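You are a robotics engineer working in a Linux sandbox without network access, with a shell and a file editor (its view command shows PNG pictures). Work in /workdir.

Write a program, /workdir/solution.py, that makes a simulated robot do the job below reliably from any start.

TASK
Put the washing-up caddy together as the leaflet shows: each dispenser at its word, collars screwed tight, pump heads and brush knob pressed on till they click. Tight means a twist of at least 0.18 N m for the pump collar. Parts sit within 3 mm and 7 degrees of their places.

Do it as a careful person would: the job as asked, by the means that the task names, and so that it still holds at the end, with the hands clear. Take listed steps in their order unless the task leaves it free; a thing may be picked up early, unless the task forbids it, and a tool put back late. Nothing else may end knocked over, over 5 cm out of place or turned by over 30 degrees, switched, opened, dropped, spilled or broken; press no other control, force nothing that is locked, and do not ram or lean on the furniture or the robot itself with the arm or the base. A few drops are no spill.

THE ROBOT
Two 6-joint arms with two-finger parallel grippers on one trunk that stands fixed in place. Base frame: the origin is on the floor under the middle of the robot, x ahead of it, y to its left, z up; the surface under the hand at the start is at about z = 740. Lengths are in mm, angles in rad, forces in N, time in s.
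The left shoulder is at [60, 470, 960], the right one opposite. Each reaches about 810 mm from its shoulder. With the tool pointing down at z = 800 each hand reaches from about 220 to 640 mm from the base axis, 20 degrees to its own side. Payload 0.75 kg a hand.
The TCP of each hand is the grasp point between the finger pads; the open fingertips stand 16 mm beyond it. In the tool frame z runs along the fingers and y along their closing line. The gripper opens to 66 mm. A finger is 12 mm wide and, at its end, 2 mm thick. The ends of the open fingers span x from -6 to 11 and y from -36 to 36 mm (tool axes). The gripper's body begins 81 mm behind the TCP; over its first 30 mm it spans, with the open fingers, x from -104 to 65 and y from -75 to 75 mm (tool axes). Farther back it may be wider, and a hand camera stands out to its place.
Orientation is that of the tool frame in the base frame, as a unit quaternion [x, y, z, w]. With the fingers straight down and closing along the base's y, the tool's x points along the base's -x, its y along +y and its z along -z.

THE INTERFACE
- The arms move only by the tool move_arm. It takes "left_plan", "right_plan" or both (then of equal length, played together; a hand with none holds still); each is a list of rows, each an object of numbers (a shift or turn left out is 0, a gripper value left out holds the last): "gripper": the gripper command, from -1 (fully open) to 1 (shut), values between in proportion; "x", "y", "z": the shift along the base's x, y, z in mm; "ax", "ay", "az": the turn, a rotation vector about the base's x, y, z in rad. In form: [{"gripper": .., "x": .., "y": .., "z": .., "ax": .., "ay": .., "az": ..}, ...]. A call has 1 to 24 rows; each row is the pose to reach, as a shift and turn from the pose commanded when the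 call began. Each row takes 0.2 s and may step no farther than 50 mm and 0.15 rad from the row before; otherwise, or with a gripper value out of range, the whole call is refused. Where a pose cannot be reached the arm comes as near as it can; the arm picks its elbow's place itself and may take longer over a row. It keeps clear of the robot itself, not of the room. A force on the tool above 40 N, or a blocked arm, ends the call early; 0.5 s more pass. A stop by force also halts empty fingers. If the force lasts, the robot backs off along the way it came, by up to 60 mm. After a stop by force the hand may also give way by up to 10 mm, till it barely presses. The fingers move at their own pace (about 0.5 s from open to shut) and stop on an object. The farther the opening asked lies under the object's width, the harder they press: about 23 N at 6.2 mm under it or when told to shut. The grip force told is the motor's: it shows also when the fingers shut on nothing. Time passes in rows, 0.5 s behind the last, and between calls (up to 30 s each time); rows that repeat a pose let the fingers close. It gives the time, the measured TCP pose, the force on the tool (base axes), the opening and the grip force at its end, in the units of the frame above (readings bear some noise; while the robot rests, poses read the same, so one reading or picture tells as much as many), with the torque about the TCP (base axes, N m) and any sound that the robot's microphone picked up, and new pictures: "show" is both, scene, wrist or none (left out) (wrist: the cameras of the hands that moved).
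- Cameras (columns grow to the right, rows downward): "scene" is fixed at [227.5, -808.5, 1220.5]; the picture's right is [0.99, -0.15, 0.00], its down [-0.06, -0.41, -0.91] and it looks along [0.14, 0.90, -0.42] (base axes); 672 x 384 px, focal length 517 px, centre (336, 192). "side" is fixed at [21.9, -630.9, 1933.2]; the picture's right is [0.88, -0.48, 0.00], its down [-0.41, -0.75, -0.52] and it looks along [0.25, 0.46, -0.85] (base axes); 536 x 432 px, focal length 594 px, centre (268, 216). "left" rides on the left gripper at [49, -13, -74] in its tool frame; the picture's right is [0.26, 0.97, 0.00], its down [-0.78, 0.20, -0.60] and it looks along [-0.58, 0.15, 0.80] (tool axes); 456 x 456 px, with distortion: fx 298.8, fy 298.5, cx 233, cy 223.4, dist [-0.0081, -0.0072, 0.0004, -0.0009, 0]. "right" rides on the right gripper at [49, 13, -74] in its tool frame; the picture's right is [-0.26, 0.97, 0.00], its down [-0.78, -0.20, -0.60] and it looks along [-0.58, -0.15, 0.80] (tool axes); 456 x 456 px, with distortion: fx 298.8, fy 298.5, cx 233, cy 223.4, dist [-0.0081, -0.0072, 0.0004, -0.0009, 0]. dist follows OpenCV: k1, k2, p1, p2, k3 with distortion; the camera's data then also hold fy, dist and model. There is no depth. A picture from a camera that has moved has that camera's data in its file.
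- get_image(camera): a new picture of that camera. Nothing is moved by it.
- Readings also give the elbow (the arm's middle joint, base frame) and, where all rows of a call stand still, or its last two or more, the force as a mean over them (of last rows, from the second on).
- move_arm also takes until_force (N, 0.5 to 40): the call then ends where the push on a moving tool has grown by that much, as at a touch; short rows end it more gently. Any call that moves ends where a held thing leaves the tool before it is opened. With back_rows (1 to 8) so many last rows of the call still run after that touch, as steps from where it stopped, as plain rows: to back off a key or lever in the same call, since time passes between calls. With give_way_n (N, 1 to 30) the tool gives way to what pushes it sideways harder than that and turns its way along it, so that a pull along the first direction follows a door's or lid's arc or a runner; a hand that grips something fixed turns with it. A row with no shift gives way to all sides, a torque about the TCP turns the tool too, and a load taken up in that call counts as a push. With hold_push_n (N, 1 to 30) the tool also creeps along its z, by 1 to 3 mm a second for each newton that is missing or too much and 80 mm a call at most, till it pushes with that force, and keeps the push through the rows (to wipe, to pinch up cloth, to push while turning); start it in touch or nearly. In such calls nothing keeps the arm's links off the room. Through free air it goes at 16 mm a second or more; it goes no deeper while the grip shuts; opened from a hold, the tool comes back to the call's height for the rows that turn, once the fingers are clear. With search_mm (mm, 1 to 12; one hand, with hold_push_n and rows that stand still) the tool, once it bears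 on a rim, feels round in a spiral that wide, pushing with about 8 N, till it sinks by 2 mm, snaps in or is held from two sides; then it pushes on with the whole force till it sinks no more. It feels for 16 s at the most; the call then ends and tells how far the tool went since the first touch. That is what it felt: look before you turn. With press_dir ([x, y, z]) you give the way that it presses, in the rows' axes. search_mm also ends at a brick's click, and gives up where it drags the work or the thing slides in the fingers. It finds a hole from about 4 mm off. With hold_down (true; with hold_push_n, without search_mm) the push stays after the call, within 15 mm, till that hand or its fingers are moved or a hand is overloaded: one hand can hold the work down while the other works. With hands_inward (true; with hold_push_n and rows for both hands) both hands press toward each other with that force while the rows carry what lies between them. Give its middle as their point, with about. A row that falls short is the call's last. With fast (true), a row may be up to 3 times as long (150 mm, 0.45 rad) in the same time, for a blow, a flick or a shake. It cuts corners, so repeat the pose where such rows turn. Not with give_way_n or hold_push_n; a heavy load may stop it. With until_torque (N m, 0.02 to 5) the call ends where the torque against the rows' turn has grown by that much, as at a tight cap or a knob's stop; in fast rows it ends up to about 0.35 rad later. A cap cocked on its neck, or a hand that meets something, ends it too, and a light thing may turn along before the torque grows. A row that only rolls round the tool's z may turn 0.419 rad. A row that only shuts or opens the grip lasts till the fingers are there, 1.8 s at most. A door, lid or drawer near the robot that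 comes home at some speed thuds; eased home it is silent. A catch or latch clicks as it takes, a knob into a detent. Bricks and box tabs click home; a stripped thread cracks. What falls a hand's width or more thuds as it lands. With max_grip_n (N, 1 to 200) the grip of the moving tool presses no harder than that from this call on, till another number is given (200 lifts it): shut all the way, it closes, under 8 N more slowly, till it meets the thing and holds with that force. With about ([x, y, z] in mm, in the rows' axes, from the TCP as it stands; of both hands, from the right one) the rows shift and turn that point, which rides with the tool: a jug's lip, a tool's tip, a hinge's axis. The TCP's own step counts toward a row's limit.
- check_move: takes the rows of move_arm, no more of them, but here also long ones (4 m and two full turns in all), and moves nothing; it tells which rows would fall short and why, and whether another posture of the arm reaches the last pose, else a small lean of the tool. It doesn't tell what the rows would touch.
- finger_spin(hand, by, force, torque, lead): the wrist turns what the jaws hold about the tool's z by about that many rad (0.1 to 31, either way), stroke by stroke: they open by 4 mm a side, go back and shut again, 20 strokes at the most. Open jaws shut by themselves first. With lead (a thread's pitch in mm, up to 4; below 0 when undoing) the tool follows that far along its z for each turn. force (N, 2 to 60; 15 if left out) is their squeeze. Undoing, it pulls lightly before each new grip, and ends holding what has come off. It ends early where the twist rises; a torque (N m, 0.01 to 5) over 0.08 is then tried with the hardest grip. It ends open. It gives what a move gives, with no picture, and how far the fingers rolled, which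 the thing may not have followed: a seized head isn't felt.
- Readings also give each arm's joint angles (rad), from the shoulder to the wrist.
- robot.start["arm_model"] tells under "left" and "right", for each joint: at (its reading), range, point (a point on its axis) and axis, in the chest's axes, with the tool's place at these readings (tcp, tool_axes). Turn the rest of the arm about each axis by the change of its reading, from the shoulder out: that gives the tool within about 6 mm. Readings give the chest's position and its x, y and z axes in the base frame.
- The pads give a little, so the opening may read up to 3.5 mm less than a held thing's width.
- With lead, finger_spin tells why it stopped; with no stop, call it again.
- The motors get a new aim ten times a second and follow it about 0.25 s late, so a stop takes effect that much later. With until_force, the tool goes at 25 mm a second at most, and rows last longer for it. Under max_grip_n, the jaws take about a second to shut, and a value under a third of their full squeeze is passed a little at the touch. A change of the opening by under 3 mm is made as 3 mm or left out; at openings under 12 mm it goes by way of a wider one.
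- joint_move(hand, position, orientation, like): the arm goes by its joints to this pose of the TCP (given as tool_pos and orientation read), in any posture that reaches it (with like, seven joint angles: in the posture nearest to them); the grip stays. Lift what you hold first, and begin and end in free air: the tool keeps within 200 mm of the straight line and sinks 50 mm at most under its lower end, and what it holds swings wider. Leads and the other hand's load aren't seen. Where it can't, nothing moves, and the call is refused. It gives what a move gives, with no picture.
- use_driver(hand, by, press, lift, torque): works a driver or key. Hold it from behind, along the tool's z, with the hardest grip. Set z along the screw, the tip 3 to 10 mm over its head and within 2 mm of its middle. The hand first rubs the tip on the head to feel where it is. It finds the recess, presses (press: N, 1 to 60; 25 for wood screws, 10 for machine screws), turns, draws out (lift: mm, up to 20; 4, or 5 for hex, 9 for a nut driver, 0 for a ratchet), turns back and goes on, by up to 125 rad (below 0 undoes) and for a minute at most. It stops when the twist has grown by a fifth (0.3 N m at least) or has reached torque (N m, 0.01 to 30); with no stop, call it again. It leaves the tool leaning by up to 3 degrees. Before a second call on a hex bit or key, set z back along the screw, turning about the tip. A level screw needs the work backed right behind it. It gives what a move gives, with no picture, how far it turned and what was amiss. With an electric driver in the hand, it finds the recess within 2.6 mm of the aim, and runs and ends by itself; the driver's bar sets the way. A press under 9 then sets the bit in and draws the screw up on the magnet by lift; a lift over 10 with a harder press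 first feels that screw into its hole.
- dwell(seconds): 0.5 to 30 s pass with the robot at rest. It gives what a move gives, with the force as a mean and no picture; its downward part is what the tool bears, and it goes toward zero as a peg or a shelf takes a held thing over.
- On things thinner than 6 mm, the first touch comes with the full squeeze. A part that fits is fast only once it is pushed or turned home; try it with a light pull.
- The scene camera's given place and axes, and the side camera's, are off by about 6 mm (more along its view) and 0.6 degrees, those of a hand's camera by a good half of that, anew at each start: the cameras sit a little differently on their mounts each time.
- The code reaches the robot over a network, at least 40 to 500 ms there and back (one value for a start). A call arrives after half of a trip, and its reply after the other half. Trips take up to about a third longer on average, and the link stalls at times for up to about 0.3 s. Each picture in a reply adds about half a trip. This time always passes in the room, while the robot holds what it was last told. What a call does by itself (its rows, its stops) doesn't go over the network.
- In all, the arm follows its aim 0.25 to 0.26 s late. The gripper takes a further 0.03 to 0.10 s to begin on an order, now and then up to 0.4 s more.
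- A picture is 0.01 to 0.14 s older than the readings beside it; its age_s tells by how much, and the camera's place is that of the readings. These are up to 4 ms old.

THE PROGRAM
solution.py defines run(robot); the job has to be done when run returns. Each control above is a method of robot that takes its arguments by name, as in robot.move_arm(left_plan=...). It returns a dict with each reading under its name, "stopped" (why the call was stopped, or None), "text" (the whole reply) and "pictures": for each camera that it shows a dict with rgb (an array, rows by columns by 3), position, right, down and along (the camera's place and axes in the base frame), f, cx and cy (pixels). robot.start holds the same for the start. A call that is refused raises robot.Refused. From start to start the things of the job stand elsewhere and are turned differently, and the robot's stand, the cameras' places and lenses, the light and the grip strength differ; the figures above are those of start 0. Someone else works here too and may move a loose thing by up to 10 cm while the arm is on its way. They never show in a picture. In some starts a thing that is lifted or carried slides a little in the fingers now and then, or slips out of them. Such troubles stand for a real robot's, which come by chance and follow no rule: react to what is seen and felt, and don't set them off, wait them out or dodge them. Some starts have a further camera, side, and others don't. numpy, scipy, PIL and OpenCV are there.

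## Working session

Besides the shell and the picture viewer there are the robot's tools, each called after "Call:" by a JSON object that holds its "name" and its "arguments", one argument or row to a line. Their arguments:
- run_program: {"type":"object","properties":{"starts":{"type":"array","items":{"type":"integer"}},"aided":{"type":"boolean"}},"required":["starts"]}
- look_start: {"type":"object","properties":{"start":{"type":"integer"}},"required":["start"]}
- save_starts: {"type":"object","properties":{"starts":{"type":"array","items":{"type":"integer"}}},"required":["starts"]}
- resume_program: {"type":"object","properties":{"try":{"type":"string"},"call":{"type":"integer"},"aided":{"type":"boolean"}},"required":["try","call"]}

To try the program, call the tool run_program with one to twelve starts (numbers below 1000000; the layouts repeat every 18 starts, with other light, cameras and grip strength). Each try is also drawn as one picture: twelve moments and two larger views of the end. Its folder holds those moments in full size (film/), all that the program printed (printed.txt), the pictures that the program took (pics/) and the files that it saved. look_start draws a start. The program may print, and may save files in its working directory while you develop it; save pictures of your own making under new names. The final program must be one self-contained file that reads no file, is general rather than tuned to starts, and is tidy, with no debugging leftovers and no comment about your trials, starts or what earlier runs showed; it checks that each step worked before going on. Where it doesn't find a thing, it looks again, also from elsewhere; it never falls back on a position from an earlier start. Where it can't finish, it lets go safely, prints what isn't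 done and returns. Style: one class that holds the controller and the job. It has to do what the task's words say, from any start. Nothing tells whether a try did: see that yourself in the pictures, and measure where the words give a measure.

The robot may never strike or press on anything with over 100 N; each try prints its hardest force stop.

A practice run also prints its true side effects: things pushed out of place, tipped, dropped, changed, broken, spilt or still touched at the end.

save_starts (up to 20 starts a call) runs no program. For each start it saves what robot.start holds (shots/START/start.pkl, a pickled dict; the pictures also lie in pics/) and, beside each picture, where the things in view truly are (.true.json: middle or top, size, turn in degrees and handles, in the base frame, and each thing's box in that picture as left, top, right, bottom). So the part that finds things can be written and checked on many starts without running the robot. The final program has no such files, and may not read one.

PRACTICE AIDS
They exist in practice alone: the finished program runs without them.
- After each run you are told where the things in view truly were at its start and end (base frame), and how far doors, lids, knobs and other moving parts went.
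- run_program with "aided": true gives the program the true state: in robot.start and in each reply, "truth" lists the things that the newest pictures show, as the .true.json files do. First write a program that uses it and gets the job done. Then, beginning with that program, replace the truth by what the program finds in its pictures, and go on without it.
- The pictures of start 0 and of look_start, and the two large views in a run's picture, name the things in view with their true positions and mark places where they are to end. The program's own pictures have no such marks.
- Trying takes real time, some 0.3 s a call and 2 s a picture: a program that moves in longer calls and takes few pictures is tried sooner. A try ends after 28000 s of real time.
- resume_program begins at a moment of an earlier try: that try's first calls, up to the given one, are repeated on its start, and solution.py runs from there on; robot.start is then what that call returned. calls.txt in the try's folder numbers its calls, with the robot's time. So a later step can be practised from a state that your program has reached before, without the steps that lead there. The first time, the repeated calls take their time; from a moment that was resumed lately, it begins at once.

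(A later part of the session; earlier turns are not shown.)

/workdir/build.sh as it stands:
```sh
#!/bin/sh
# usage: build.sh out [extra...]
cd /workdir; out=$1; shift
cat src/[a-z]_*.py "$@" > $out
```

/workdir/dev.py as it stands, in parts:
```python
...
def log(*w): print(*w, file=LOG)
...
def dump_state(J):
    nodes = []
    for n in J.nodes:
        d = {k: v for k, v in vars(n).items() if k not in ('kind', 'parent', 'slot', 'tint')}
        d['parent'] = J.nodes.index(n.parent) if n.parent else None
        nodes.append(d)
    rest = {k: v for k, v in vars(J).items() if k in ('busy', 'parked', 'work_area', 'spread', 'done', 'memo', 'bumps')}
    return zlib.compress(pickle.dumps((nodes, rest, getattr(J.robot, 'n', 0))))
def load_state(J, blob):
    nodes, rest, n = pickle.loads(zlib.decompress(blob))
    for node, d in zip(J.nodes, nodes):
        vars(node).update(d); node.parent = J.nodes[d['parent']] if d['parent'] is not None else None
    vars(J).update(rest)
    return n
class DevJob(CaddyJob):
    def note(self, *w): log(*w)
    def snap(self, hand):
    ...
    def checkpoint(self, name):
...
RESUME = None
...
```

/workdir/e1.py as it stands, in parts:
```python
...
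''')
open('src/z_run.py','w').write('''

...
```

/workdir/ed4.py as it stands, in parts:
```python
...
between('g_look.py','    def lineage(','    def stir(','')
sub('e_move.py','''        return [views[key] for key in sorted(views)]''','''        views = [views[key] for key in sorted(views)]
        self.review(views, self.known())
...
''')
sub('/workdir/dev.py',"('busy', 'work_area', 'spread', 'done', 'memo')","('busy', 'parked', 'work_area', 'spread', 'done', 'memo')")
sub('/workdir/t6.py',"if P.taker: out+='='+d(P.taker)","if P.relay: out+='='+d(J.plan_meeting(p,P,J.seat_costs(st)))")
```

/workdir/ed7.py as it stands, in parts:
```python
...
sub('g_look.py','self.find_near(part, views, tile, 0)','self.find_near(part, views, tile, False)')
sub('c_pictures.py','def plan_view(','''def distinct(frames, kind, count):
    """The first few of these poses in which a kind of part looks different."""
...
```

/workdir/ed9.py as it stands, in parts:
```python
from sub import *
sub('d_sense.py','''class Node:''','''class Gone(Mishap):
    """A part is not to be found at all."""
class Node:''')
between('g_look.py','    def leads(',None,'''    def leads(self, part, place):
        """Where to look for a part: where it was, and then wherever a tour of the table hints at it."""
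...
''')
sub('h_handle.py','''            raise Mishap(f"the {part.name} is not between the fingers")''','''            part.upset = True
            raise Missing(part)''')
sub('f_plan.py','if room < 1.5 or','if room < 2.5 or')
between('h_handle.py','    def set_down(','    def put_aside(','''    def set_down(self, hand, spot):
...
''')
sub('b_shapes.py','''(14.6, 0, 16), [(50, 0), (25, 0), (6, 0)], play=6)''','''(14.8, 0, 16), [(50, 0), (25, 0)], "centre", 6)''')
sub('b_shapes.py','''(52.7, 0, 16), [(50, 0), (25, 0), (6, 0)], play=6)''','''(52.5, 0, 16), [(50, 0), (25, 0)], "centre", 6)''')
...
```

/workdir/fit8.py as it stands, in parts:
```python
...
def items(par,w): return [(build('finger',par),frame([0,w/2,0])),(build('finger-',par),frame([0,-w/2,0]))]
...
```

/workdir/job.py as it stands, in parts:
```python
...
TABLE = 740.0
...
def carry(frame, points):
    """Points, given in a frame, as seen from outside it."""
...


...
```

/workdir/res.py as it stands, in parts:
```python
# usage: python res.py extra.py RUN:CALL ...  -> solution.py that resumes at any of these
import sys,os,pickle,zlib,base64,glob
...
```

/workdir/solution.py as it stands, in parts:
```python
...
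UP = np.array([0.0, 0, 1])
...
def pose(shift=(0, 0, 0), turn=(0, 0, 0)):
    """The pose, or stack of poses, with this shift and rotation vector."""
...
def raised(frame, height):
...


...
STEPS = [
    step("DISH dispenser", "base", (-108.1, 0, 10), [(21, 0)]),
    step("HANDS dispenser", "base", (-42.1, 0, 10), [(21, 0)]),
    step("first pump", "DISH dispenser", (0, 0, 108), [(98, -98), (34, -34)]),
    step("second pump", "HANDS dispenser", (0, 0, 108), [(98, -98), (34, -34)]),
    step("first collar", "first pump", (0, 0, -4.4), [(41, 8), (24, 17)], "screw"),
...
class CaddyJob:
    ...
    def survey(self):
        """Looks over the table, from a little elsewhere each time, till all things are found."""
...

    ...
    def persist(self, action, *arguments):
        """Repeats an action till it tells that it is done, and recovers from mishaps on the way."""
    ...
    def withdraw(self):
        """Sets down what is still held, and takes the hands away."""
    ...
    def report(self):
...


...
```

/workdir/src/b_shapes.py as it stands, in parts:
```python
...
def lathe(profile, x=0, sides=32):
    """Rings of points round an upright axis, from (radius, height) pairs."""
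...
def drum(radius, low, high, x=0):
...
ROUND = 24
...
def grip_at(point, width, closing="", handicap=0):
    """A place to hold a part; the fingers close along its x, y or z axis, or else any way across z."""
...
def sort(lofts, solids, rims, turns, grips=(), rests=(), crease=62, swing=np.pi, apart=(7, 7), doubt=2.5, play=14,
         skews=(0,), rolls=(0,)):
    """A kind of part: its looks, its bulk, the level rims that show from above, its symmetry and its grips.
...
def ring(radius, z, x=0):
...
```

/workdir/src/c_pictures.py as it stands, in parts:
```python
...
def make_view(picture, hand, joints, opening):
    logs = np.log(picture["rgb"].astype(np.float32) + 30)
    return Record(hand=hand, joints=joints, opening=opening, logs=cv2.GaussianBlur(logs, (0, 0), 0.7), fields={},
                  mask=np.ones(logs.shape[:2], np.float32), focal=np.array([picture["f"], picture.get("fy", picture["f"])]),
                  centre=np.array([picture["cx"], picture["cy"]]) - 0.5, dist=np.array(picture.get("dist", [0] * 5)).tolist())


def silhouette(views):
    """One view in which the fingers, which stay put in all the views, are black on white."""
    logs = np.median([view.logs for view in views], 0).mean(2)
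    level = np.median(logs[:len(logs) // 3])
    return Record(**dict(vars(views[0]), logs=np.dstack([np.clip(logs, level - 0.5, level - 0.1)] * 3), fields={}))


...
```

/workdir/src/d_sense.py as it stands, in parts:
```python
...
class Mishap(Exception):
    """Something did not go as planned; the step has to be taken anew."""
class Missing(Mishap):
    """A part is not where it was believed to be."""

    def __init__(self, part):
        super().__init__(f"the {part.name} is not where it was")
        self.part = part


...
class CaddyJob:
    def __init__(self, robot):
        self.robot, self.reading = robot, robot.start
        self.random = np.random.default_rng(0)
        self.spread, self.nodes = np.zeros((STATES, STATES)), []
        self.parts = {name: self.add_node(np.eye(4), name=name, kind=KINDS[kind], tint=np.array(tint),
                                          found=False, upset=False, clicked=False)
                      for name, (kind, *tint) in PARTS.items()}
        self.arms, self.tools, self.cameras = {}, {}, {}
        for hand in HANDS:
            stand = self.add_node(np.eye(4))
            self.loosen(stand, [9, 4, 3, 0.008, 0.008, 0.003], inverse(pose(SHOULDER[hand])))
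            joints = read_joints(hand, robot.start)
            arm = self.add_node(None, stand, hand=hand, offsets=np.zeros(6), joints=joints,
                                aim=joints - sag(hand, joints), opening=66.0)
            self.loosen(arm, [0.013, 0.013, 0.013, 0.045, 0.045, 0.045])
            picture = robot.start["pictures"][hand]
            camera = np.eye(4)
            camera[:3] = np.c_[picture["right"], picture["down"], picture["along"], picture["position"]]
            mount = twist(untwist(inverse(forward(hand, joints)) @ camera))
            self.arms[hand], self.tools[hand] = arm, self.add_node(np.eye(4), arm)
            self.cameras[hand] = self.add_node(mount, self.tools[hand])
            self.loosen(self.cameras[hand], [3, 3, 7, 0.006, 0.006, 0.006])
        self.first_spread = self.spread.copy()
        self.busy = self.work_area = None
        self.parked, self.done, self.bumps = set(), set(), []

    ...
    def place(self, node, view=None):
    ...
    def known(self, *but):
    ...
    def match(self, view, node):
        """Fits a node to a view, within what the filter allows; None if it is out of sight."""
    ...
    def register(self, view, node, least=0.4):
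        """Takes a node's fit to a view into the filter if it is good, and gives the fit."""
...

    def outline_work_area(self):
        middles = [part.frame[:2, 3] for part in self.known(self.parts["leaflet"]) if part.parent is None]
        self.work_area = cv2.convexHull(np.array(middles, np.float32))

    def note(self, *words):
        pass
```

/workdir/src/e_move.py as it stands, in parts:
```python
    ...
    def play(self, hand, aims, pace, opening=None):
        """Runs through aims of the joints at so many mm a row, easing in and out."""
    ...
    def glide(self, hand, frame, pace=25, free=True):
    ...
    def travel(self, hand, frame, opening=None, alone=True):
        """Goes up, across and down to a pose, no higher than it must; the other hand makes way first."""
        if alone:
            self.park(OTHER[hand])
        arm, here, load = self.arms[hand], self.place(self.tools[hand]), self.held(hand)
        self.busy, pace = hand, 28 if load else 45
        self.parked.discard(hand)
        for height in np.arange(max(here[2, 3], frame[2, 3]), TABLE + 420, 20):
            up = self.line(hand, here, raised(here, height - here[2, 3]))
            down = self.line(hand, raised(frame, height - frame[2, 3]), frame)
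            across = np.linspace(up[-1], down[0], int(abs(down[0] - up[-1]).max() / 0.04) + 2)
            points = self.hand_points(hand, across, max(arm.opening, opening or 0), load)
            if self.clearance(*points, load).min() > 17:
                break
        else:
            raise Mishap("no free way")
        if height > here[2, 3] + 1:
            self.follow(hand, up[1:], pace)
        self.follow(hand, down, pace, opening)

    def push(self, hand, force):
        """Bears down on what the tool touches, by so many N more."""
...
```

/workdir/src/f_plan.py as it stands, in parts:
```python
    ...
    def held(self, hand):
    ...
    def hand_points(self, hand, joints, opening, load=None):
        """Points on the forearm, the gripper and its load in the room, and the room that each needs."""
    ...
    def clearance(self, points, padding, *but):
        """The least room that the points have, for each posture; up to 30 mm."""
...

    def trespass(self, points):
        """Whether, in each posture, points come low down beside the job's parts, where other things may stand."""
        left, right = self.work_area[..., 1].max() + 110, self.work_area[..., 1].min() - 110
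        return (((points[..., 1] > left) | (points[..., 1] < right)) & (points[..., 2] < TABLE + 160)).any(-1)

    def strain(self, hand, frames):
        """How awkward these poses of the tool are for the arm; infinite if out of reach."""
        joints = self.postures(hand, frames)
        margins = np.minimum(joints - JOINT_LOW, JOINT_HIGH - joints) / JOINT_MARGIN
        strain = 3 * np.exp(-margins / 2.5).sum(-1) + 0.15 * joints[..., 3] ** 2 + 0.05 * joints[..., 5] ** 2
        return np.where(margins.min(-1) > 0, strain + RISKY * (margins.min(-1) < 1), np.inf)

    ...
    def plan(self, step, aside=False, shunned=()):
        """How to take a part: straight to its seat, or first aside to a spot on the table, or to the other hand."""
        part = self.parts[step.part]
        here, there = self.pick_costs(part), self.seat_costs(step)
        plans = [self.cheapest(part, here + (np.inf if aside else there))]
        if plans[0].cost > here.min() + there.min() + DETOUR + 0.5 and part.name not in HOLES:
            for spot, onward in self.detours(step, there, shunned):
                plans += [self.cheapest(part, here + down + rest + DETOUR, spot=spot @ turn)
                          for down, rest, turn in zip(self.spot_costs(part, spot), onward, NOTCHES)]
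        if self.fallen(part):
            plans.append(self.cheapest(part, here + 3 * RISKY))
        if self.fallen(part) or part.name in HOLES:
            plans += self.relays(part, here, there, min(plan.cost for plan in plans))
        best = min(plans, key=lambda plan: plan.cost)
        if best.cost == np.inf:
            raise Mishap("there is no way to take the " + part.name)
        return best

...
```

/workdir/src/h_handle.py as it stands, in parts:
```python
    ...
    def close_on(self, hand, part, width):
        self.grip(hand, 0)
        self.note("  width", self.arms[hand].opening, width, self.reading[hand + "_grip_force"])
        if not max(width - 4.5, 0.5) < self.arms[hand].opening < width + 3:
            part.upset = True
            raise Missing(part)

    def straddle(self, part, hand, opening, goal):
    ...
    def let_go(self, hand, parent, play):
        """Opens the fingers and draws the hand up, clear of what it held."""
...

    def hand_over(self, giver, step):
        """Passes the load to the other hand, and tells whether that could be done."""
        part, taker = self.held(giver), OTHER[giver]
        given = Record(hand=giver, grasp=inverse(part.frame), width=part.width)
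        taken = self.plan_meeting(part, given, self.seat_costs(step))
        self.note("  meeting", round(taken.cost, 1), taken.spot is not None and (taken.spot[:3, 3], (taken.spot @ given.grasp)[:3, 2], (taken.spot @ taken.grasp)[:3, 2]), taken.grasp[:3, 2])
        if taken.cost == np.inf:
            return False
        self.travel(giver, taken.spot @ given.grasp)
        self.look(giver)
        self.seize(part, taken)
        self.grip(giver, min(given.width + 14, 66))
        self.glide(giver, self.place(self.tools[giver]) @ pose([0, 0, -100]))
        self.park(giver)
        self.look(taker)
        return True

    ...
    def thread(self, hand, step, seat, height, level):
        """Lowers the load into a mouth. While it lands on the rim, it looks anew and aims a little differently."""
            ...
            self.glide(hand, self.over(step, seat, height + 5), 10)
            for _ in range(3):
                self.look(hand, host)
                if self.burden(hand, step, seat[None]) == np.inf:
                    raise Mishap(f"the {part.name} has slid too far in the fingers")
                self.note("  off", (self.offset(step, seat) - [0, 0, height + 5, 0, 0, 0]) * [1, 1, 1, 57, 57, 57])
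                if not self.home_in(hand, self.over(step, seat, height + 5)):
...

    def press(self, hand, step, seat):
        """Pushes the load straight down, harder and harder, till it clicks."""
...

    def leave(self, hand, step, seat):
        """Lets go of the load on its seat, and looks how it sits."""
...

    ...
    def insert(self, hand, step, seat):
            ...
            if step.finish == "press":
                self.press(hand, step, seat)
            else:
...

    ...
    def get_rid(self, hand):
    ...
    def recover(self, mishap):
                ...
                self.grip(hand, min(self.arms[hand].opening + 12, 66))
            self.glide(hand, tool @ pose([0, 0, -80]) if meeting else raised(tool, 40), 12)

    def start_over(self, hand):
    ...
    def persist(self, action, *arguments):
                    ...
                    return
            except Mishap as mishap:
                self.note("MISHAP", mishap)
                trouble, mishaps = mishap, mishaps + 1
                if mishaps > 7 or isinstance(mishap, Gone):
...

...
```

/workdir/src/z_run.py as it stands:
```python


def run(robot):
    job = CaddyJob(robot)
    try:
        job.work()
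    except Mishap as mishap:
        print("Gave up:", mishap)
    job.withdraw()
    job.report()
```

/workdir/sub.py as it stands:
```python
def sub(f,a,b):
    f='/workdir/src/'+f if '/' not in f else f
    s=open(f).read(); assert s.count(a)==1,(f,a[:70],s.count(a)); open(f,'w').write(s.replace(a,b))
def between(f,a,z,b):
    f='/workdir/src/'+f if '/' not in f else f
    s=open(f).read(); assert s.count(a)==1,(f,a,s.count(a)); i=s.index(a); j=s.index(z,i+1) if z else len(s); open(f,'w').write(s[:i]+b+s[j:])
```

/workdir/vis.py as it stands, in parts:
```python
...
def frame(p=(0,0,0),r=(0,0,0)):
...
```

```bash
cd /workdir && export OMP_NUM_THREADS=1 OPENBLAS_NUM_THREADS=1 && python - <<'E'
from sub import *
between('f_plan.py','    def trespass(self','    def strain(self','''    def trespass(self, points):
        """Whether, in each posture, points come low down beside the job's parts, where other things may stand."""
        beside = (points[..., 1] < self.flanks[0]) | (points[..., 1] > self.flanks[1])
        return (beside & (points[..., 2] < TABLE + 160)).any(-1)

''')
between('d_sense.py','    def outline_work_area','    def note','''    def outline_work_area(self):
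        loose = [part for part in self.known(self.parts["leaflet"]) if part.parent is None]
        self.work_area = cv2.convexHull(np.array([part.frame[:2, 3] for part in loose], np.float32))
        across = np.concatenate([carry(part.frame, part.kind.skin)[:, 1] for part in loose])
        self.flanks = across.min() - 85, across.max() + 85

''')
sub('d_sense.py','self.busy = self.work_area = None','self.busy = self.work_area = self.flanks = None')
sub('/workdir/dev.py',"'memo', 'bumps')","'memo', 'bumps', 'flanks')")
E
sed -i 's/^def load_state(J, blob):$/def load_state(J, blob):\n    J.flanks=(-1e4,1e4)/' off.py
(time python t6.py) > v/p_new.txt 2>&1; cat v/p_new.txt | cut -c1-330
```

```text
 0 tidy: 7s
    dis:l5(0.2) dis:l15(0.5) pum:r55(3.4) pum:r40(2.0) col:l5(0.9)[l0/150] col:l20(1.3)[l20/90] hea:l10(1.0) hea:r0>l20(2.8) gri:l50(4.4) pum:l0>r-30(5.0) soa:r-15(3.1) dis:r5(1.8) bru:r-10(1.6) kno:r20(1.5) 35s
 1 tidy: 6s
    dis:l0(0.0) dis:l0(0.1) pum:r60=l30(4.9) pum:r55(3.3) col:l0(0.8)[l0/150] col:l-5(1.0)[l0/150] hea:l10(1.1) hea:l5(0.6) gri:l-5(1.4) pum:l-30(4.6) soa:r35(4.4) dis:r10(1.9) bru:r10(1.6) kno:l-20(2.0) 27s
 2 tidy: 2s
    dis:l10(0.2) dis:l5(0.1) pum:l60(4.4) pum:r60=l30(5.0) col:l10(1.0)[l10/120] col:l5(0.8)[l0/150] hea:l10(1.1) hea:r-10>l5(3.5) gri:l-5(1.1) pum:l-30(4.2) soa:l10(3.1) dis:l5(1.6) bru:r-5>l0(2.3) kno:l10(0.3) 18s
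 3 tidy: 3s
    dis:l20(0.5) dis:l30(1.1) pum:r35(1.4) pum:r20(0.8) col:l20(1.4)[l25/90] col:r15(1.2)[r25/120] hea:r0>l20(3.0) hea:r15(1.1) gri:l0>r10(2.2) pum:r-30s-30R(7.6) soa:r5(2.5) dis:r0(1.4) bru:r0(1.1) kno:r10(0.3) 14s
 4 tidy: 2s
    dis:l15(0.4) dis:l25(0.9) pum:r50(3.2) pum:r40(1.8) col:l20(1.3)[l25/105] col:l25(1.9)[r40/60] hea:r0>l20(3.0) hea:r40(2.8) gri:l-5>r10(4.0) pum:l5>r-30(5.0) soa:r5R(5.3) dis:r0(1.4) bru:r0(1.2) kno:r5(0.2) 24s
 5 tidy: 2s
    dis:r35(1.5) dis:l35(1.3) pum:r5(0.1) pum:r10(0.2) col:r0(0.7)[r0/150] col:r10(1.0)[r0/150] hea:r5(0.7) hea:r0(0.6) gri:l40(2.0) pum:l-30(4.2) soa:r-15s15(4.4) dis:r-10>l10(3.3) bru:r20(2.3) kno:r20(0.9) 7s
 6 tidy: 3s
    dis:l10(0.3) dis:l25(0.8) pum:r35(1.4) pum:r25(0.7) col:l15(1.1)[l20/120] col:r15(1.2)[r20/90] hea:l30(2.1) hea:r-20(1.4) gri:l60>r10(6.8) pum:l0>r-30(5.1) soa:l40>r5(7.4) dis:r20(3.8) bru:r0(1.1) kno:r5(0.4) 26s
 7 tidy: 1s
    dis:l5(0.1) dis:l15(0.3) pum:r50(2.7) pum:r35(1.4) col:l5(0.8)[l0/150] col:l15(1.2)[l20/120] hea:l20(1.4) hea:l15(1.0) gri:l0>r10(2.5) pum:l-30(3.8) soa:r5(2.7) dis:r0(1.3) bru:r0(1.1) kno:r25(1.3) 11s
 8 tidy: soap:l35s-30(7.5) 8s
    dis:l5(0.1) dis:l15(0.3) pum:r55(3.5) pum:r40(1.9) col:l5(0.8)[l0/150] col:l15(1.1)[l20/120] hea:r0>l5(2.6) hea:r15>l15(3.6) gri:l5>l50(4.7) pum:l0>l-30(5.1) soa:r-15(2.9) dis:r0(1.7) bru:r5(1.3) kno:r30(1.2) 43s
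 9 tidy: HANDS dispenser:l25(2.3) knob:l40R(7.7) 9s
    dis:l10(0.2) dis:l20(0.4) pum:r60(4.3) pum:r45(2.2) col:l10(1.1)[l10/135] col:l20(1.4)[l20/90] hea:l20(1.8) hea:l20(1.2) gri:l-5>l50(4.8) pum:l-30s15(5.0) soa:r25(3.6) dis:r0(1.5) bru:r0(1.3) kno:r10(0.2) 27s
10 tidy: knob:r40R(6.8) 5s
    dis:l40(1.9) dis:l30(1.1) pum:r15(0.4) pum:r25(0.8) col:l45(3.2)[r0/150] col:l30(2.1)[r20/90] hea:r5(0.9) hea:l0>r25(3.1) gri:l-30(2.0) pum:l-30(3.7) soa:r25s30>l5(7.4) dis:r0>l10(3.0) bru:r-5>l10(2.7) kno:l10(0.2) 28s
11 tidy: HANDS dispenser:l40(3.4) grid:l35(26.6) 6s
    dis:l20(0.5) dis:r15(0.4) pum:r35(1.4) pum:r25(0.7) col:l20(1.4)[l25/90] col:r15(1.3)[r25/120] hea:r-30(2.0) hea:r15(1.2) gri:l20>r10(2.9) pum:l10>r-30(5.4) soa:r30s-30R(8.0) dis:r0(1.4) bru:r0(1.0) kno:r20(0.8) 24s
12 tidy: knob:r55(7.4) 8s
    dis:l15>r10(1.9) dis:l30(1.2) pum:r15(0.4) pum:r25(0.8) col:r25(1.6)[r0/150] col:r20(1.3)[r20/90] hea:r5(0.8) hea:r15(1.4) gri:l35(2.1) pum:l-30(3.6) soa:r0>l10(4.3) dis:r-5>l5(3.0) bru:r-5>l5(2.4) kno:l5(0.2) 24s
13 tidy: knob:l40(4.3) 4s
    dis:l5(0.2) dis:l20(0.5) pum:r50(3.0) pum:r40(1.8) col:l5(0.9)[l0/150] col:l20(1.4)[l20/90] hea:l5(1.9) hea:r0>l20(3.0) gri:l-5>r50(4.6) pum:l35(4.7) soa:r-15(3.0) dis:r5(1.7) bru:r5(1.4) kno:r10(0.2) 25s
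14 tidy: soap:l-30s-30R(10.6) knob:r45R(8.3) 15s
    dis:l10(0.1) dis:l15(0.4) pum:r60=l30(4.8) pum:r60(4.3) col:l5(1.0)[l0/150] col:l15(1.3)[l20/105] hea:l10(1.0) hea:r15>l15(3.6) gri:l-5>l50(4.7) pum:l-30s15(4.7) soa:l-30(3.9) dis:r20(2.5) bru:r20(2.0) kno:r20(0.7) 41s
15 tidy: (pump block?) 1s
    dis:l20(0.5) dis:l15(0.3) pum:r55(3.5) pum:r40(1.8) col:l5(0.8)[l0/150] col:l15(1.1)[l20/120] hea:l30(1.8) hea:r15>l15(3.6) gri:l50(3.6) pum:l30s15>l-30(7.2) soa:r-15(2.9) dis:r0(1.5) bru:r0(1.2) kno:r30(1.2) 17s
16 tidy: 1s
    dis:l30(0.9) dis:l25(1.0) pum:r50(2.7) pum:r35(1.4) col:l20(1.4)[l25/90] col:r30(2.0)[r40/90] hea:r0>l20(3.1) hea:r0>l35(3.8) gri:l0>r10(3.1) pum:l0>r-30(5.3) soa:r30s15(4.7) dis:r0(1.4) bru:r0(1.1) kno:r25(1.4) 18s
17 tidy: (pump block?) 5s
    dis:l5(0.0) dis:l5(0.1) pum:r60=l30(4.6) pum:r55(3.4) col:l0(0.7)[l0/150] col:l-5(0.9)[l0/150] hea:l5(0.7) hea:l5(0.6) gri:l-5(2.4) pum:l-30s15R(7.2) soa:r5>l5(4.0) dis:r10(2.1) bru:r15(1.6) kno:l30(1.4) 22s

real	3m45.221s
user	7m6.724s
sys	0m1.791s
```

```bash
cd /workdir && sed -n 1318,1352p runs/032_start43/log.txt | cut -c1-200; cat runs/032_start43/printed.txt; sed -n 112,189p src/a_geometry.py
```

```text
  in place? first head [-0.19 -0.25  0.7  -0.63  0.92 -0.78]
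  in place? second head [-0.08 -0.16  0.16 -0.52  0.79 -1.04]
  in place? grid [ 0.84  1.07  0.3   0.09  0.41 -0.35]
  in place? pumice [ 1.52  0.6   1.97 -0.92 -0.58  5.15]
  in place? soap [ -1.24  -4.41 -18.13  -4.97  -1.73  -2.08]
  in place? dish [ 0.05  0.9   0.43 -0.15 -0.04 -0.  ]
  in place? brush [-0.05  0.83  0.14 -0.03 -0.2   0.  ]
  in place? knob [ 0.09  0.16 -0.03  0.11 -0.06  0.  ]
  in place? soap [ -1.24  -4.41 -18.13  -4.97  -1.73  -2.08]
MISHAP there is no way to take the soap
  in place? soap [ -1.24  -4.41 -18.13  -4.97  -1.73  -2.08]
MISHAP there is no way to take the soap
  in place? soap [ -1.24  -4.41 -18.13  -4.97  -1.73  -2.08]
MISHAP there is no way to take the soap
  in place? soap [ -1.24  -4.41 -18.13  -4.97  -1.73  -2.08]
MISHAP there is no way to take the soap
  in place? soap [ -1.24  -4.41 -18.13  -4.97  -1.73  -2.08]
MISHAP there is no way to take the soap
  in place? soap [ -1.24  -4.41 -18.13  -4.97  -1.73  -2.08]
MISHAP there is no way to take the soap
  in place? soap [ -1.24  -4.41 -18.13  -4.97  -1.73  -2.08]
MISHAP there is no way to take the soap
  in place? soap [ -1.24  -4.41 -18.13  -4.97  -1.73  -2.08]
MISHAP there is no way to take the soap
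MISHAP there is no way to take the soap
MISHAP no free way
MISHAP no free way
MISHAP no free way
MISHAP no free way
MISHAP no free way
MISHAP no free way
MISHAP no free way
GAVE UP no free way
Gave up: no free way
Not in place: grid, soap

# ---------------------------------------------------------------- the arms

SHOULDER = {hand: np.array([60.0, 470.0 * SIDE[hand], 960.0]) for hand in HANDS}
UPPER_ARM, FOREARM, TOOL = np.array([59.55, 0, 300.0]), 300.0, 199.8
JOINTS = [0, 1, 3, 4, 5, 6]
JOINT_LOW = np.array([-3.0, -1.7, 0.42, -2.0, 0.1, -2.95])
JOINT_HIGH = np.array([3.0, 1.215, 2.9, 2.0, 2.1, 2.95])
JOINT_MARGIN = np.array([0.06, 0.025, 0.06, 0.06, 0.06, 0.06])
FRICTION = np.array([2.7, 13.0, 8.0, 1.7, 2.3, 4.5]) / 1000
STIFFNESS = np.array([300, 320, 350, 60, 100, 10]) * 1000.0
LINKS = pose([[0, 0, 0], [0, 0, 0], UPPER_ARM, [0, 0, FOREARM], [0, 0, 0], [0, 0, 0], [0, 0, TOOL]])
AXES = (2, 1, 1, 2, 1, 2)


def senses(hand):
    return np.array([-SIDE[hand] if axis == 2 else 1 for axis in AXES])


def chain(hand, joints):
    """The frames of the six joints and of the tool."""
    frames, frame = [], pose(SHOULDER[hand])
    for link, axis, angle in zip(LINKS, AXES, np.moveaxis(joints * senses(hand), -1, 0)):
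        frame = frame @ link @ spin(axis, angle)
        frames.append(frame)
    return frames + [frame @ LINKS[6]]


def forward(hand, joints):
    return chain(hand, joints)[-1]


def jacobian(hand, joints, point):
    """How each joint shifts a point that rides on the tool, and how it turns the tool."""
    frames = chain(hand, joints)
    axes = np.array([frame[:3, axis] for frame, axis in zip(frames, AXES)]) * senses(hand)[:, None]
    return np.c_[np.cross(axes, [point - frame[:3, 3] for frame in frames[:6]]), axes].T


def backward(hand, tool):
    """The joints for a tool pose or a stack of them; NaN where it is out of reach."""
    wrist = tool[..., :3, 3] - TOOL * tool[..., :3, 2] - SHOULDER[hand]
    upper, crook = length(UPPER_ARM), np.arctan2(UPPER_ARM[0], UPPER_ARM[2])
    cosine = (length(wrist) ** 2 - upper ** 2 - FOREARM ** 2) / (2 * upper * FOREARM)
    bend = np.where(abs(cosine) <= 1, np.arccos(np.clip(cosine, -1, 1)), np.nan)
    waist = np.arctan2(wrist[..., 1], wrist[..., 0])
    shoulder = (np.arctan2(length(wrist[..., :2]), wrist[..., 2]) - crook
                - np.arctan2(FOREARM * np.sin(bend), upper + FOREARM * np.cos(bend)))
    rest = spin(1, -shoulder - bend - crook) @ spin(2, -waist) @ tool
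    joints = [waist, shoulder, bend + crook, np.arctan2(rest[..., 1, 2], rest[..., 0, 2]),
              np.arccos(np.clip(rest[..., 2, 2], -1, 1)), np.arctan2(rest[..., 2, 1], -rest[..., 2, 0])]
    return np.stack(joints, -1) * senses(hand)


def read_joints(hand, reading):
    """The joint angles, refined by the finer readings of the tool and the elbow."""
    joints = np.array(reading[hand + "_joint angles"])[JOINTS]
    frames = chain(hand, joints)
    tool, elbow = frames[6], frames[2][:3, 3]
    turn = Rotation.from_quat(reading[hand + "_orientation"]) * Rotation.from_matrix(tool[:3, :3]).inv()
    slopes = np.vstack([jacobian(hand, joints, tool[:3, 3]),
                        jacobian(hand, joints, elbow)[:3] * [1, 1, 0, 0, 0, 0], np.eye(6)])
    misses = np.r_[reading[hand + "_tool_pos"] - tool[:3, 3], turn.as_rotvec(),
                   reading[hand + "_elbow"] - elbow, np.zeros(6)]
    noise = np.repeat([0.07, 0.0006, 0.3, 0.0006], [3, 3, 3, 6])
    return joints + np.linalg.lstsq(slopes / noise[:, None], misses / noise, rcond=None)[0]


def sag(hand, joints):
    """How far the joints sink from their aim under the arm's weight."""
    frames = chain(hand, joints)
    ahead = frames[0][..., :2, 0]
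    elbow, wrist = (((frames[i][..., :2, 3] - SHOULDER[hand][:2]) * ahead).sum(-1) for i in (2, 3))
    out = np.zeros(np.shape(joints))
    out[..., 1], out[..., 2], out[..., 4] = 4.2e-5 * elbow + 2.4e-5 * wrist, 1e-5 * (wrist - elbow), 0.005
    return out
```

```bash
cd /workdir && export OMP_NUM_THREADS=1 OPENBLAS_NUM_THREADS=1 && python - <<'E'
from sub import *
sub('e_move.py','''        for height in np.arange(max(here[2, 3], frame[2, 3]), TABLE + 420, 20):
''','''        lowest = max(here[2, 3], frame[2, 3])
        for height in np.arange(lowest, max(lowest + 1, TABLE + 420), 20):
''')
sub('h_handle.py','''            self.glide(hand, tool @ pose([0, 0, -80]) if meeting else raised(tool, 40), 12)
''','''            if meeting or tool[2, 3] < TABLE + 300:
                self.glide(hand, tool @ pose([0, 0, -80]) if meeting else raised(tool, 40), 12)
''')
sub('d_sense.py','''    """A part is not where it was believed to be."""

    def __init__(self, part):
        super().__init__(f"the {part.name} is not where it was")
''','''    """A part may not be where it was believed to be; it has to be looked for."""

    def __init__(self, part, trouble="is not where it was"):
        super().__init__(f"the {part.name} {trouble}")
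''')
sub('f_plan.py','''raise Mishap("there is no way to take the " + part.name)''','''raise Missing(part, "is out of the hands' reach")''')
sub('h_handle.py','''            part.upset = True
            raise Missing(part)
''','''            part.upset = True
            raise Missing(part, "is not between the fingers")
''')
sub('h_handle.py','''    def hand_over(self''','''    def lower(self, hand):
        """Lets the load straight down till it is about to touch something, and lets go of it there."""
        arm, load, drops = self.arms[hand], self.held(hand), np.arange(0, 600, 3)
        points, padding = self.hand_points(hand, arm.joints, arm.opening, load)
        room = self.clearance(points - drops[:, None, None] * UP, padding, load)
        self.glide(hand, raised(self.place(self.tools[hand]), -drops[np.argmax(room < 5)]), 10, free=False)
        self.let_go(hand, None, 14)

    def hand_over(self''')
sub('h_handle.py','''            for _ in range(3):
                with suppress(Mishap):
                    if self.held(hand):
                        self.get_rid(hand)
''','''            for way in (self.get_rid, self.lay_down, self.lower):
                with suppress(Mishap):
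                    if self.held(hand):
                        way(hand)
''')
sub('z_run.py','''    except Mishap as mishap:
        print("Gave up:", mishap)
''','''    except Exception as trouble:
        print("Gave up:", trouble)
''')
E
cat > final.sh <<'E'
#!/bin/sh
# builds the program without the development hooks
cd /workdir
cat src/[a-z]_*.py | python -c "
import sys,re
s=sys.stdin.read()
s=re.sub(r'(?m)^ *self\.note\(.*\n','',s)
s=s.replace('\n    def note(self, *words):\n        pass\n','')
assert 'note(' not in s
compile(s,'solution.py','exec')
open('$1','w').write(s)
"
E
chmod +x final.sh; ./final.sh v/final.py; wc v/final.py; awk 'length>120{print FILENAME": "FNR": "length}' v/final.py; python -c "import pyflakes" ; python - <<'E'
import ast,re
s=open('/workdir/v/final.py').read(); t=ast.parse(s)
names=[n.name for n in ast.walk(t) if isinstance(n,(ast.FunctionDef,ast.ClassDef))]+[x.id for n in t.body if isinstance(n,ast.Assign) for tt in n.targets for x in ast.walk(tt) if isinstance(x,ast.Name)]
print('used once:',[n for n in names if len(re.findall(r'\b'+n+r'\b',s))<2])
for f in ast.walk(t):
    if isinstance(f,ast.FunctionDef):
        st={x.id for x in ast.walk(f) if isinstance(x,ast.Name) and isinstance(x.ctx,ast.Store)}|{a.arg for a in f.args.args}; ld={x.id for x in ast.walk(f) if isinstance(x,ast.Name) and isinstance(x.ctx,ast.Load)}
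        if st-ld-{'_','self'}: print(f.name,st-ld-{'_','self'})
E
```

```text
  2152  12871 109510 v/final.py
v/final.py: 451: 121
v/final.py: 465: 127
v/final.py: 519: 124
v/final.py: 526: 124
v/final.py: 527: 126
v/final.py: 1582: 122
v/final.py: 1587: 139
used once: ['run']
press {'step', 'seat', 'force'}Traceback (most recent call last):
  File "<string>", line 1, in <module>
    import pyflakes
ModuleNotFoundError: No module named 'pyflakes'
```

```bash
cd /workdir && for n in 451 465 519 526 527 1582 1587; do sed -n ${n}p v/final.py; done
```

```text
        + [grip_at((0, y, 32), 3.8, "x", 4.5) for y in (-27, 27)] + [grip_at((x, 5, 3), 6, "z", 4.5) for x in (-26, 26)],
    "knob": sort([lathe([(0, 12), (5.1, 12), (5.1, 0), (11.8, 0), (11.8, 15.6), (16, 15.6), (16, 26.8), (11.1, 32), (0, 32)])],
HOLES = {name: step(name, "pump block", (0, y, 109), [(61, -98)]) for name, y in (("first pump", 30), ("second pump", -30))}
                  mask=np.ones(logs.shape[:2], np.float32), focal=np.array([picture["f"], picture.get("fy", picture["f"])]),
                  centre=np.array([picture["cx"], picture["cy"]]) - 0.5, dist=np.array(picture.get("dist", [0] * 5)).tolist())
        family = [node for node in self.parts.values() if node in (part, *riders) or node.clicked and node.parent is part]
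                fits = [fit for fit in (self.register(view, node, least if node is part else 0.5) for node in family) if fit and fit.count]
```

```bash
cd /workdir && export OMP_NUM_THREADS=1 OPENBLAS_NUM_THREADS=1 && python - <<'E'
from sub import *
sub('b_shapes.py','''        + [grip_at((0, y, 32), 3.8, "x", 4.5) for y in (-27, 27)] + [grip_at((x, 5, 3), 6, "z", 4.5) for x in (-26, 26)],
''','''        + [grip_at((0, y, 32), 3.8, "x", 4.5) for y in (-27, 27)]
        + [grip_at((x, 5, 3), 6, "z", 4.5) for x in (-26, 26)],
''')
between('b_shapes.py','    "knob": sort(','}\n','''    "knob": sort(
        [lathe([(0, 12), (5.1, 12), (5.1, 0), (11.8, 0), (11.8, 15.6), (16, 15.6), (16, 26.8), (11.1, 32), (0, 32)])],
        [drum(11.3, 0, 15), drum(16, 15, 32)], [ring(11, 32), ring(16, 27)], ROUND,
        [grip_at((0, 0, 26), 32)], [(0, 76), (0, 90), (0, 180)], crease=30, play=18, rolls=(0, -1, 1)),
''')
sub('b_shapes.py','''[(61, -98)]) for name, y in''','''[(61, -98)])
         for name, y in''')
between('c_pictures.py','    return Record(hand=hand, joints=joints','\n\ndef silhouette','''    return Record(hand=hand, joints=joints, opening=opening, logs=cv2.GaussianBlur(logs, (0, 0), 0.7), fields={},
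                  mask=np.ones(logs.shape[:2], np.float32), dist=np.array(picture.get("dist", [0] * 5)).tolist(),
                  focal=np.array([picture["f"], picture.get("fy", picture["f"])]),
                  centre=np.array([picture["cx"], picture["cy"]]) - 0.5)
''')
sub('g_look.py','''        family = [node for node in self.parts.values() if node in (part, *riders) or node.clicked and node.parent is part]
''','''        family = [node for node in self.parts.values()
                  if node in (part, *riders) or node.clicked and node.parent is part]
''')
sub('g_look.py','''                fits = [fit for fit in (self.register(view, node, least if node is part else 0.5) for node in family) if fit and fit.count]
''','''                fits = [self.register(view, node, least if node is part else 0.5) for node in family]
                fits = [fit for fit in fits if fit and fit.count]
''')
between('h_handle.py','    def press(self','    def leave(self','''    def press(self, hand):
        """Pushes the load straight down, harder and harder, till it clicks."""
        part, aim = self.held(hand), self.arms[hand].aim
        for _ in range(9):
            self.note("  press", part.clicked, np.array(self.reading[hand + "_force"]))
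            if part.clicked:
                break
            self.push(hand, 4)
        self.play(hand, [aim], 6)
        if not part.clicked:
            raise Mishap(f"the {part.name} did not click")

''')
sub('h_handle.py','self.press(hand, step, seat)','self.press(hand)')
E
python - <<'E'
import re,glob,collections
S=collections.defaultdict(list)
for f in sorted(glob.glob('/workdir/runs/032_*/log.txt')):
    cur=None;n=0;mx=0
    for l in open(f):
        if l.startswith('  entered'): n+=1; mx=max(mx,int(l.split()[1]))
        m=re.match(r'== (.*) call',l)
        if m: S[m[1]].append(f'{n}/{mx}'); n=0; mx=0
for k,v in S.items(): print(f'{k:18s}',' '.join(f'{x:>6s}' for x in v))
E
```

```text
survey                0/0    0/0    0/0    0/0    0/0    0/0    0/0    0/0    0/0    0/0    0/0    0/0
room                  0/0    0/0    0/0    0/0    0/0    0/0    0/0    0/0    0/0    0/0    0/0    0/0
DISH dispenser        1/0    1/0    1/0    1/0    1/0    1/0    1/0    1/0    1/0    1/0    1/0    1/0
HANDS dispenser       1/0    1/0    1/0    2/0    1/0    1/0    1/0    1/0    2/0    1/0    1/0    1/0
first pump            3/0    2/0    3/0    2/0    3/0    2/0    2/0    2/0    3/0    2/0    3/0    2/0
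second pump           2/0    3/0    3/0    2/0    2/0    2/0    3/0    2/0    2/0    2/0    2/0    3/0
first collar          9/0    3/0    2/0    2/0    2/0    3/0    2/0    2/0    2/0    2/0    3/0    2/0
second collar         2/0    2/0    2/0    2/0    4/0    2/0    3/0    2/0    4/0    2/0    3/0    2/0
first head            2/0    2/0    2/0    3/0    3/0    1/0    2/0    3/0    3/0    2/0    3/0    3/0
second head           3/0    1/0    1/0    1/0    3/0    1/0    2/0    3/0    2/0    2/0    3/0    2/0
grid                  1/0    1/0    1/0    1/0    1/0    1/0    1/0    1/0    1/0    1/0    1/0    1/0
pumice                4/0   15/4    3/0    3/0    3/0    3/0    5/0    7/0    3/0    3/0    3/0
soap                  3/0    9/0    4/0   10/0    4/0    5/0    3/0    3/0    3/0    3/0    3/0
dish                  1/0    1/0    1/0    1/0    1/0    1/0    1/0    1/0    1/0    1/0    1/0
brush                 1/0    1/0    1/0    1/0    1/0    1/0    1/0    1/0    1/0    1/0    1/0
knob                  1/0    2/0    2/0    1/0    1/0    1/0    1/0    1/0    1/0    2/0    1/0
inspect               0/0    0/0    0/0    0/0    0/0    0/0    5/0    0/0    0/0    0/0
```

```bash
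cd /workdir && awk '/^== grid/,/^== soap/' runs/032_start37/log.txt | grep -v "see base\|snap" | cut -c1-130
```

```text
== grid call 418 t=864.9 cpu=87
plan pumice left 4.7 tilt -30 slant [-0.  0.  0.] spot None relay False
  see pumice [0.84] [84] [ 0.1  -0.4  -0.5  -0.06 -0.06 -0.31]
  see pumice [0.78] [112] [ 0.12  0.21 -0.51 -0.07 -0.36 -0.12]
  grasp miss [ 1.16 -0.27  0.65  0.1   0.03 -0.08]
  width 23.9 25 29.0
  see pumice [0.75] [117] [ 1.07  0.08 -0.14 -0.08 -1.07 -0.44]
  easiest 10.875124368111107
  see pumice [0.67] [124] [-0.05 -0.49  0.58 -0.64 -0.22 -0.06]
  see pumice [0.71] [124] [-0.03 -0.15  0.18 -0.16 -0.11  0.06]
  off [-1.72 -0.79 -0.02 -0.24 -0.39  0.35]
  entered 0 [-0.06 -0.25 -5.66 -0.34 -0.04 -0.49]
  see pumice [0.74] [124] [-0.03 -0.16  0.09 -0.16 -0.06 -0.04]
  off [-2.27 -2.51 -1.75 -0.32  0.08  0.14]
  see pumice [0.7] [125] [-0.08 -0.29  0.41  0.42 -0.1  -0.05]
  off [ 1.38  0.67  0.98  0.39  0.01 -0.32]
  entered 0 [-1.32 -2.25 -6.99 -0.48  0.88 -0.41]
  see pumice [0.66] [127] [-0.11 -0.37  0.42  0.36 -0.14  0.07]
  off [-0.17 -1.15  0.15  0.25 -0.01  0.  ]
  entered 0 [ 2.22  2.56  5.07  1.16 -0.26 -0.61]
  entered 0 [ 2.27  2.47  5.03  1.05 -0.27 -0.48]
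  entered 0 [ 2.1   2.2   4.95  0.95 -0.05 -0.2 ]
  see pumice [0.68] [125] [-0.07 -0.07  0.   -0.53 -0.1  -0.02]
  off [ 0.54 -0.86 -0.7  -0.25  0.14 -0.36]
  entered 1 [ 2.21  1.1   4.57  0.4  -0.09 -0.88]
  entered 1 [ 2.22  1.24  4.54  0.46 -0.07 -0.84]
  entered 1 [ 2.08  0.97  4.42  0.4   0.   -0.41]
  see pumice [0.8] [125] [-0.02  0.03 -0.2  -0.19 -0.01 -0.01]
  off [-1.7  -0.93 -0.84 -0.21  0.31 -0.26]
  entered 2 [ 2.17  2.34  4.99  0.59 -0.16 -0.78]
  entered 2 [ 2.14  2.42  4.99  0.73 -0.21 -0.68]
  entered 2 [ 2.25  2.09  4.82  0.4  -0.25 -0.47]
  see pumice [0.73] [127] [-0.1  -0.33  0.32  0.34 -0.1   0.13]
  off [ 1.07 -1.42  0.28  0.34  0.12 -0.48]
  entered 3 [ 1.45  1.98  4.98  1.4   0.66 -1.27]
  entered 3 [ 1.46  1.96  4.92  1.4   0.65 -1.17]
  entered 3 [ 1.36  2.05  5.01  1.51  0.87 -0.72]
  see pumice [0.79] [125] [-0.01  0.09 -0.32 -0.34  0.01  0.06]
  off [-1.75 -1.05 -1.43 -0.42  0.57 -0.29]
  entered 4 [ 0.27 -1.58 -3.42 -0.54  0.42 -0.61]
  see pumice [0.77] [125] [-0.06 -0.13  0.24  0.02 -0.08 -0.  ]
  centred [ 0.34 -1.28  1.93 -0.47  0.32 -0.52]
  see pumice [0.8] [109] [-0.98  1.36 -0.28  0.23 -0.08 -0.04]
  in place? pumice [-0.62  0.07  1.67 -0.25  0.24 -0.55]
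== pumice call 481 t=988.5 cpu=94
plan soap right 4.6 tilt -30 slant [-0.  0.  0.] spot None relay False
  see soap [0.82] [86] [-0.37  0.73 -1.06  0.11 -0.02  0.06]
  see soap [0.89] [115] [ 0.14  0.29 -0.26  0.03  0.01 -0.1 ]
  grasp miss [ 0.08 -0.71 -0.97 -0.06 -0.3   0.07]
  width 24.2 25 27.9
  see soap [0.89] [120] [-0.09 -0.2  -0.19  0.07 -0.1  -0.33]
  easiest 2.873516500104259
  see soap [0.79] [121] [-0.06  0.03  0.21  0.08 -0.07 -0.05]
  see soap [0.86] [121] [-0.02 -0.03 -0.   -0.05 -0.01 -0.06]
  off [-1.15  1.34 -0.33 -0.05 -0.35 -0.04]
  entered 0 [ -1.48   0.81 -12.59   0.61   1.35  -0.11]
  see soap [0.84] [121] [-0.01  0.05  0.08  0.02 -0.    0.05]
  off [-1.55  0.39 -7.63  0.32  0.53  0.04]
  see soap [0.8] [121] [-0.04  0.09  0.16  0.08 -0.04  0.04]
  off [ 0.82 -0.34 -0.44  0.02  0.11  0.22]
  entered 0 [-0.49  0.26 -5.3   0.36  0.41  0.25]
  see soap [0.77] [120] [-0.02  0.13  0.1   0.08 -0.07  0.06]
  off [ 0.54 -0.21  3.12  0.29 -0.31 -0.2 ]
  see soap [0.83] [120] [-0.06  0.07  0.07  0.21 -0.03  0.09]
  off [-0.58  0.48 -1.04  0.65 -0.02 -0.16]
  entered 0 [-2.42  1.22 -3.93  0.52  0.27 -0.11]
  see soap [0.85] [121] [ 0.    0.15  0.03 -0.04  0.01  0.02]
  centred [-2.22  1.06  0.69  0.52  0.34 -0.29]
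  see soap [0.84] [120] [-0.07 -0.03  0.06  0.2  -0.04  0.03]
  off [-0.35  0.52 -1.54  0.2   0.21 -0.02]
  entered 0 [-0.3  -0.44 -1.04 -0.08  0.33  0.32]
  entered 0 [-1.6   0.41 -4.18  0.09  0.48  0.15]
  see soap [0.85] [120] [-0.01  0.04  0.03  0.03  0.01  0.01]
  centred [-1.59  0.27  0.66  0.12  0.59  0.07]
  see soap [0.82] [121] [ 0.05  0.22 -0.09  0.   -0.01  0.03]
  off [-2.06  2.11 -3.29  0.17  0.54  0.1 ]
  see soap [0.76] [120] [-0.04  0.12  0.17 -0.18 -0.01  0.08]
  off [ 0.98 -0.55  2.46 -0.17 -0.1   0.16]
  see soap [0.74] [121] [-0.04  0.07  0.06 -0.08 -0.01  0.04]
  off [ 1.27 -0.6   1.64 -0.23 -0.4  -0.19]
  entered 0 [-0.03 -0.51  0.55 -0.1  -0.22 -0.36]
  entered 0 [-2.03  0.35 -4.21  0.13  0.2  -0.39]
  see soap [0.87] [121] [-0.01 -0.18 -0.14  0.14  0.04 -0.04]
  centred [-2.06  0.31  0.43  0.25  0.2  -0.43]
  see soap [0.84] [121] [-0.03  0.05  0.01  0.06 -0.04 -0.  ]
  off [-0.44  0.14 -0.53  0.11  0.14 -0.11]
  entered 0 [ 0.59  0.17 -1.12  0.2  -0.01  0.25]
  entered 0 [-0.62  0.81 -4.82  0.41  0.34  0.24]
  see soap [0.86] [120] [-0.02 -0.15  0.16  0.07 -0.03 -0.02]
  centred [-0.62  0.48  0.38  0.42  0.31  0.2 ]
  see soap [0.88] [109] [ 0.11 -0.18 -0.32 -0.25  0.12 -0.3 ]
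  in place? soap [ 0.73 -0.66  0.07 -0.66 -0.2  -0.1 ]
== soap call 550 t=1116.6 cpu=109
```

```bash
cd /workdir && cat > x4.py <<'E'

def experiment(J):
    try:
        if not RESUME:
            J.survey(); J.checkpoint('survey')
        if not J.done:
            J.persist(J.make_room); J.checkpoint('room')
        for step in STEPS:
            if step.part not in J.done:
                J.persist(J.advance, step); J.checkpoint(step.part)
        J.persist(J.inspect); J.checkpoint('inspect')
    except Mishap as m:
        print('Gave up:', m); log('GAVE UP', m)
    J.withdraw()
    J.report()
E
cat xc.py; ./build.sh solution.py dev.py xc.py x4.py && python -m py_compile solution.py; df -h /workdir | tail -1
```

```text
/dev/vda        252G  5.3G   76G   7% /
```

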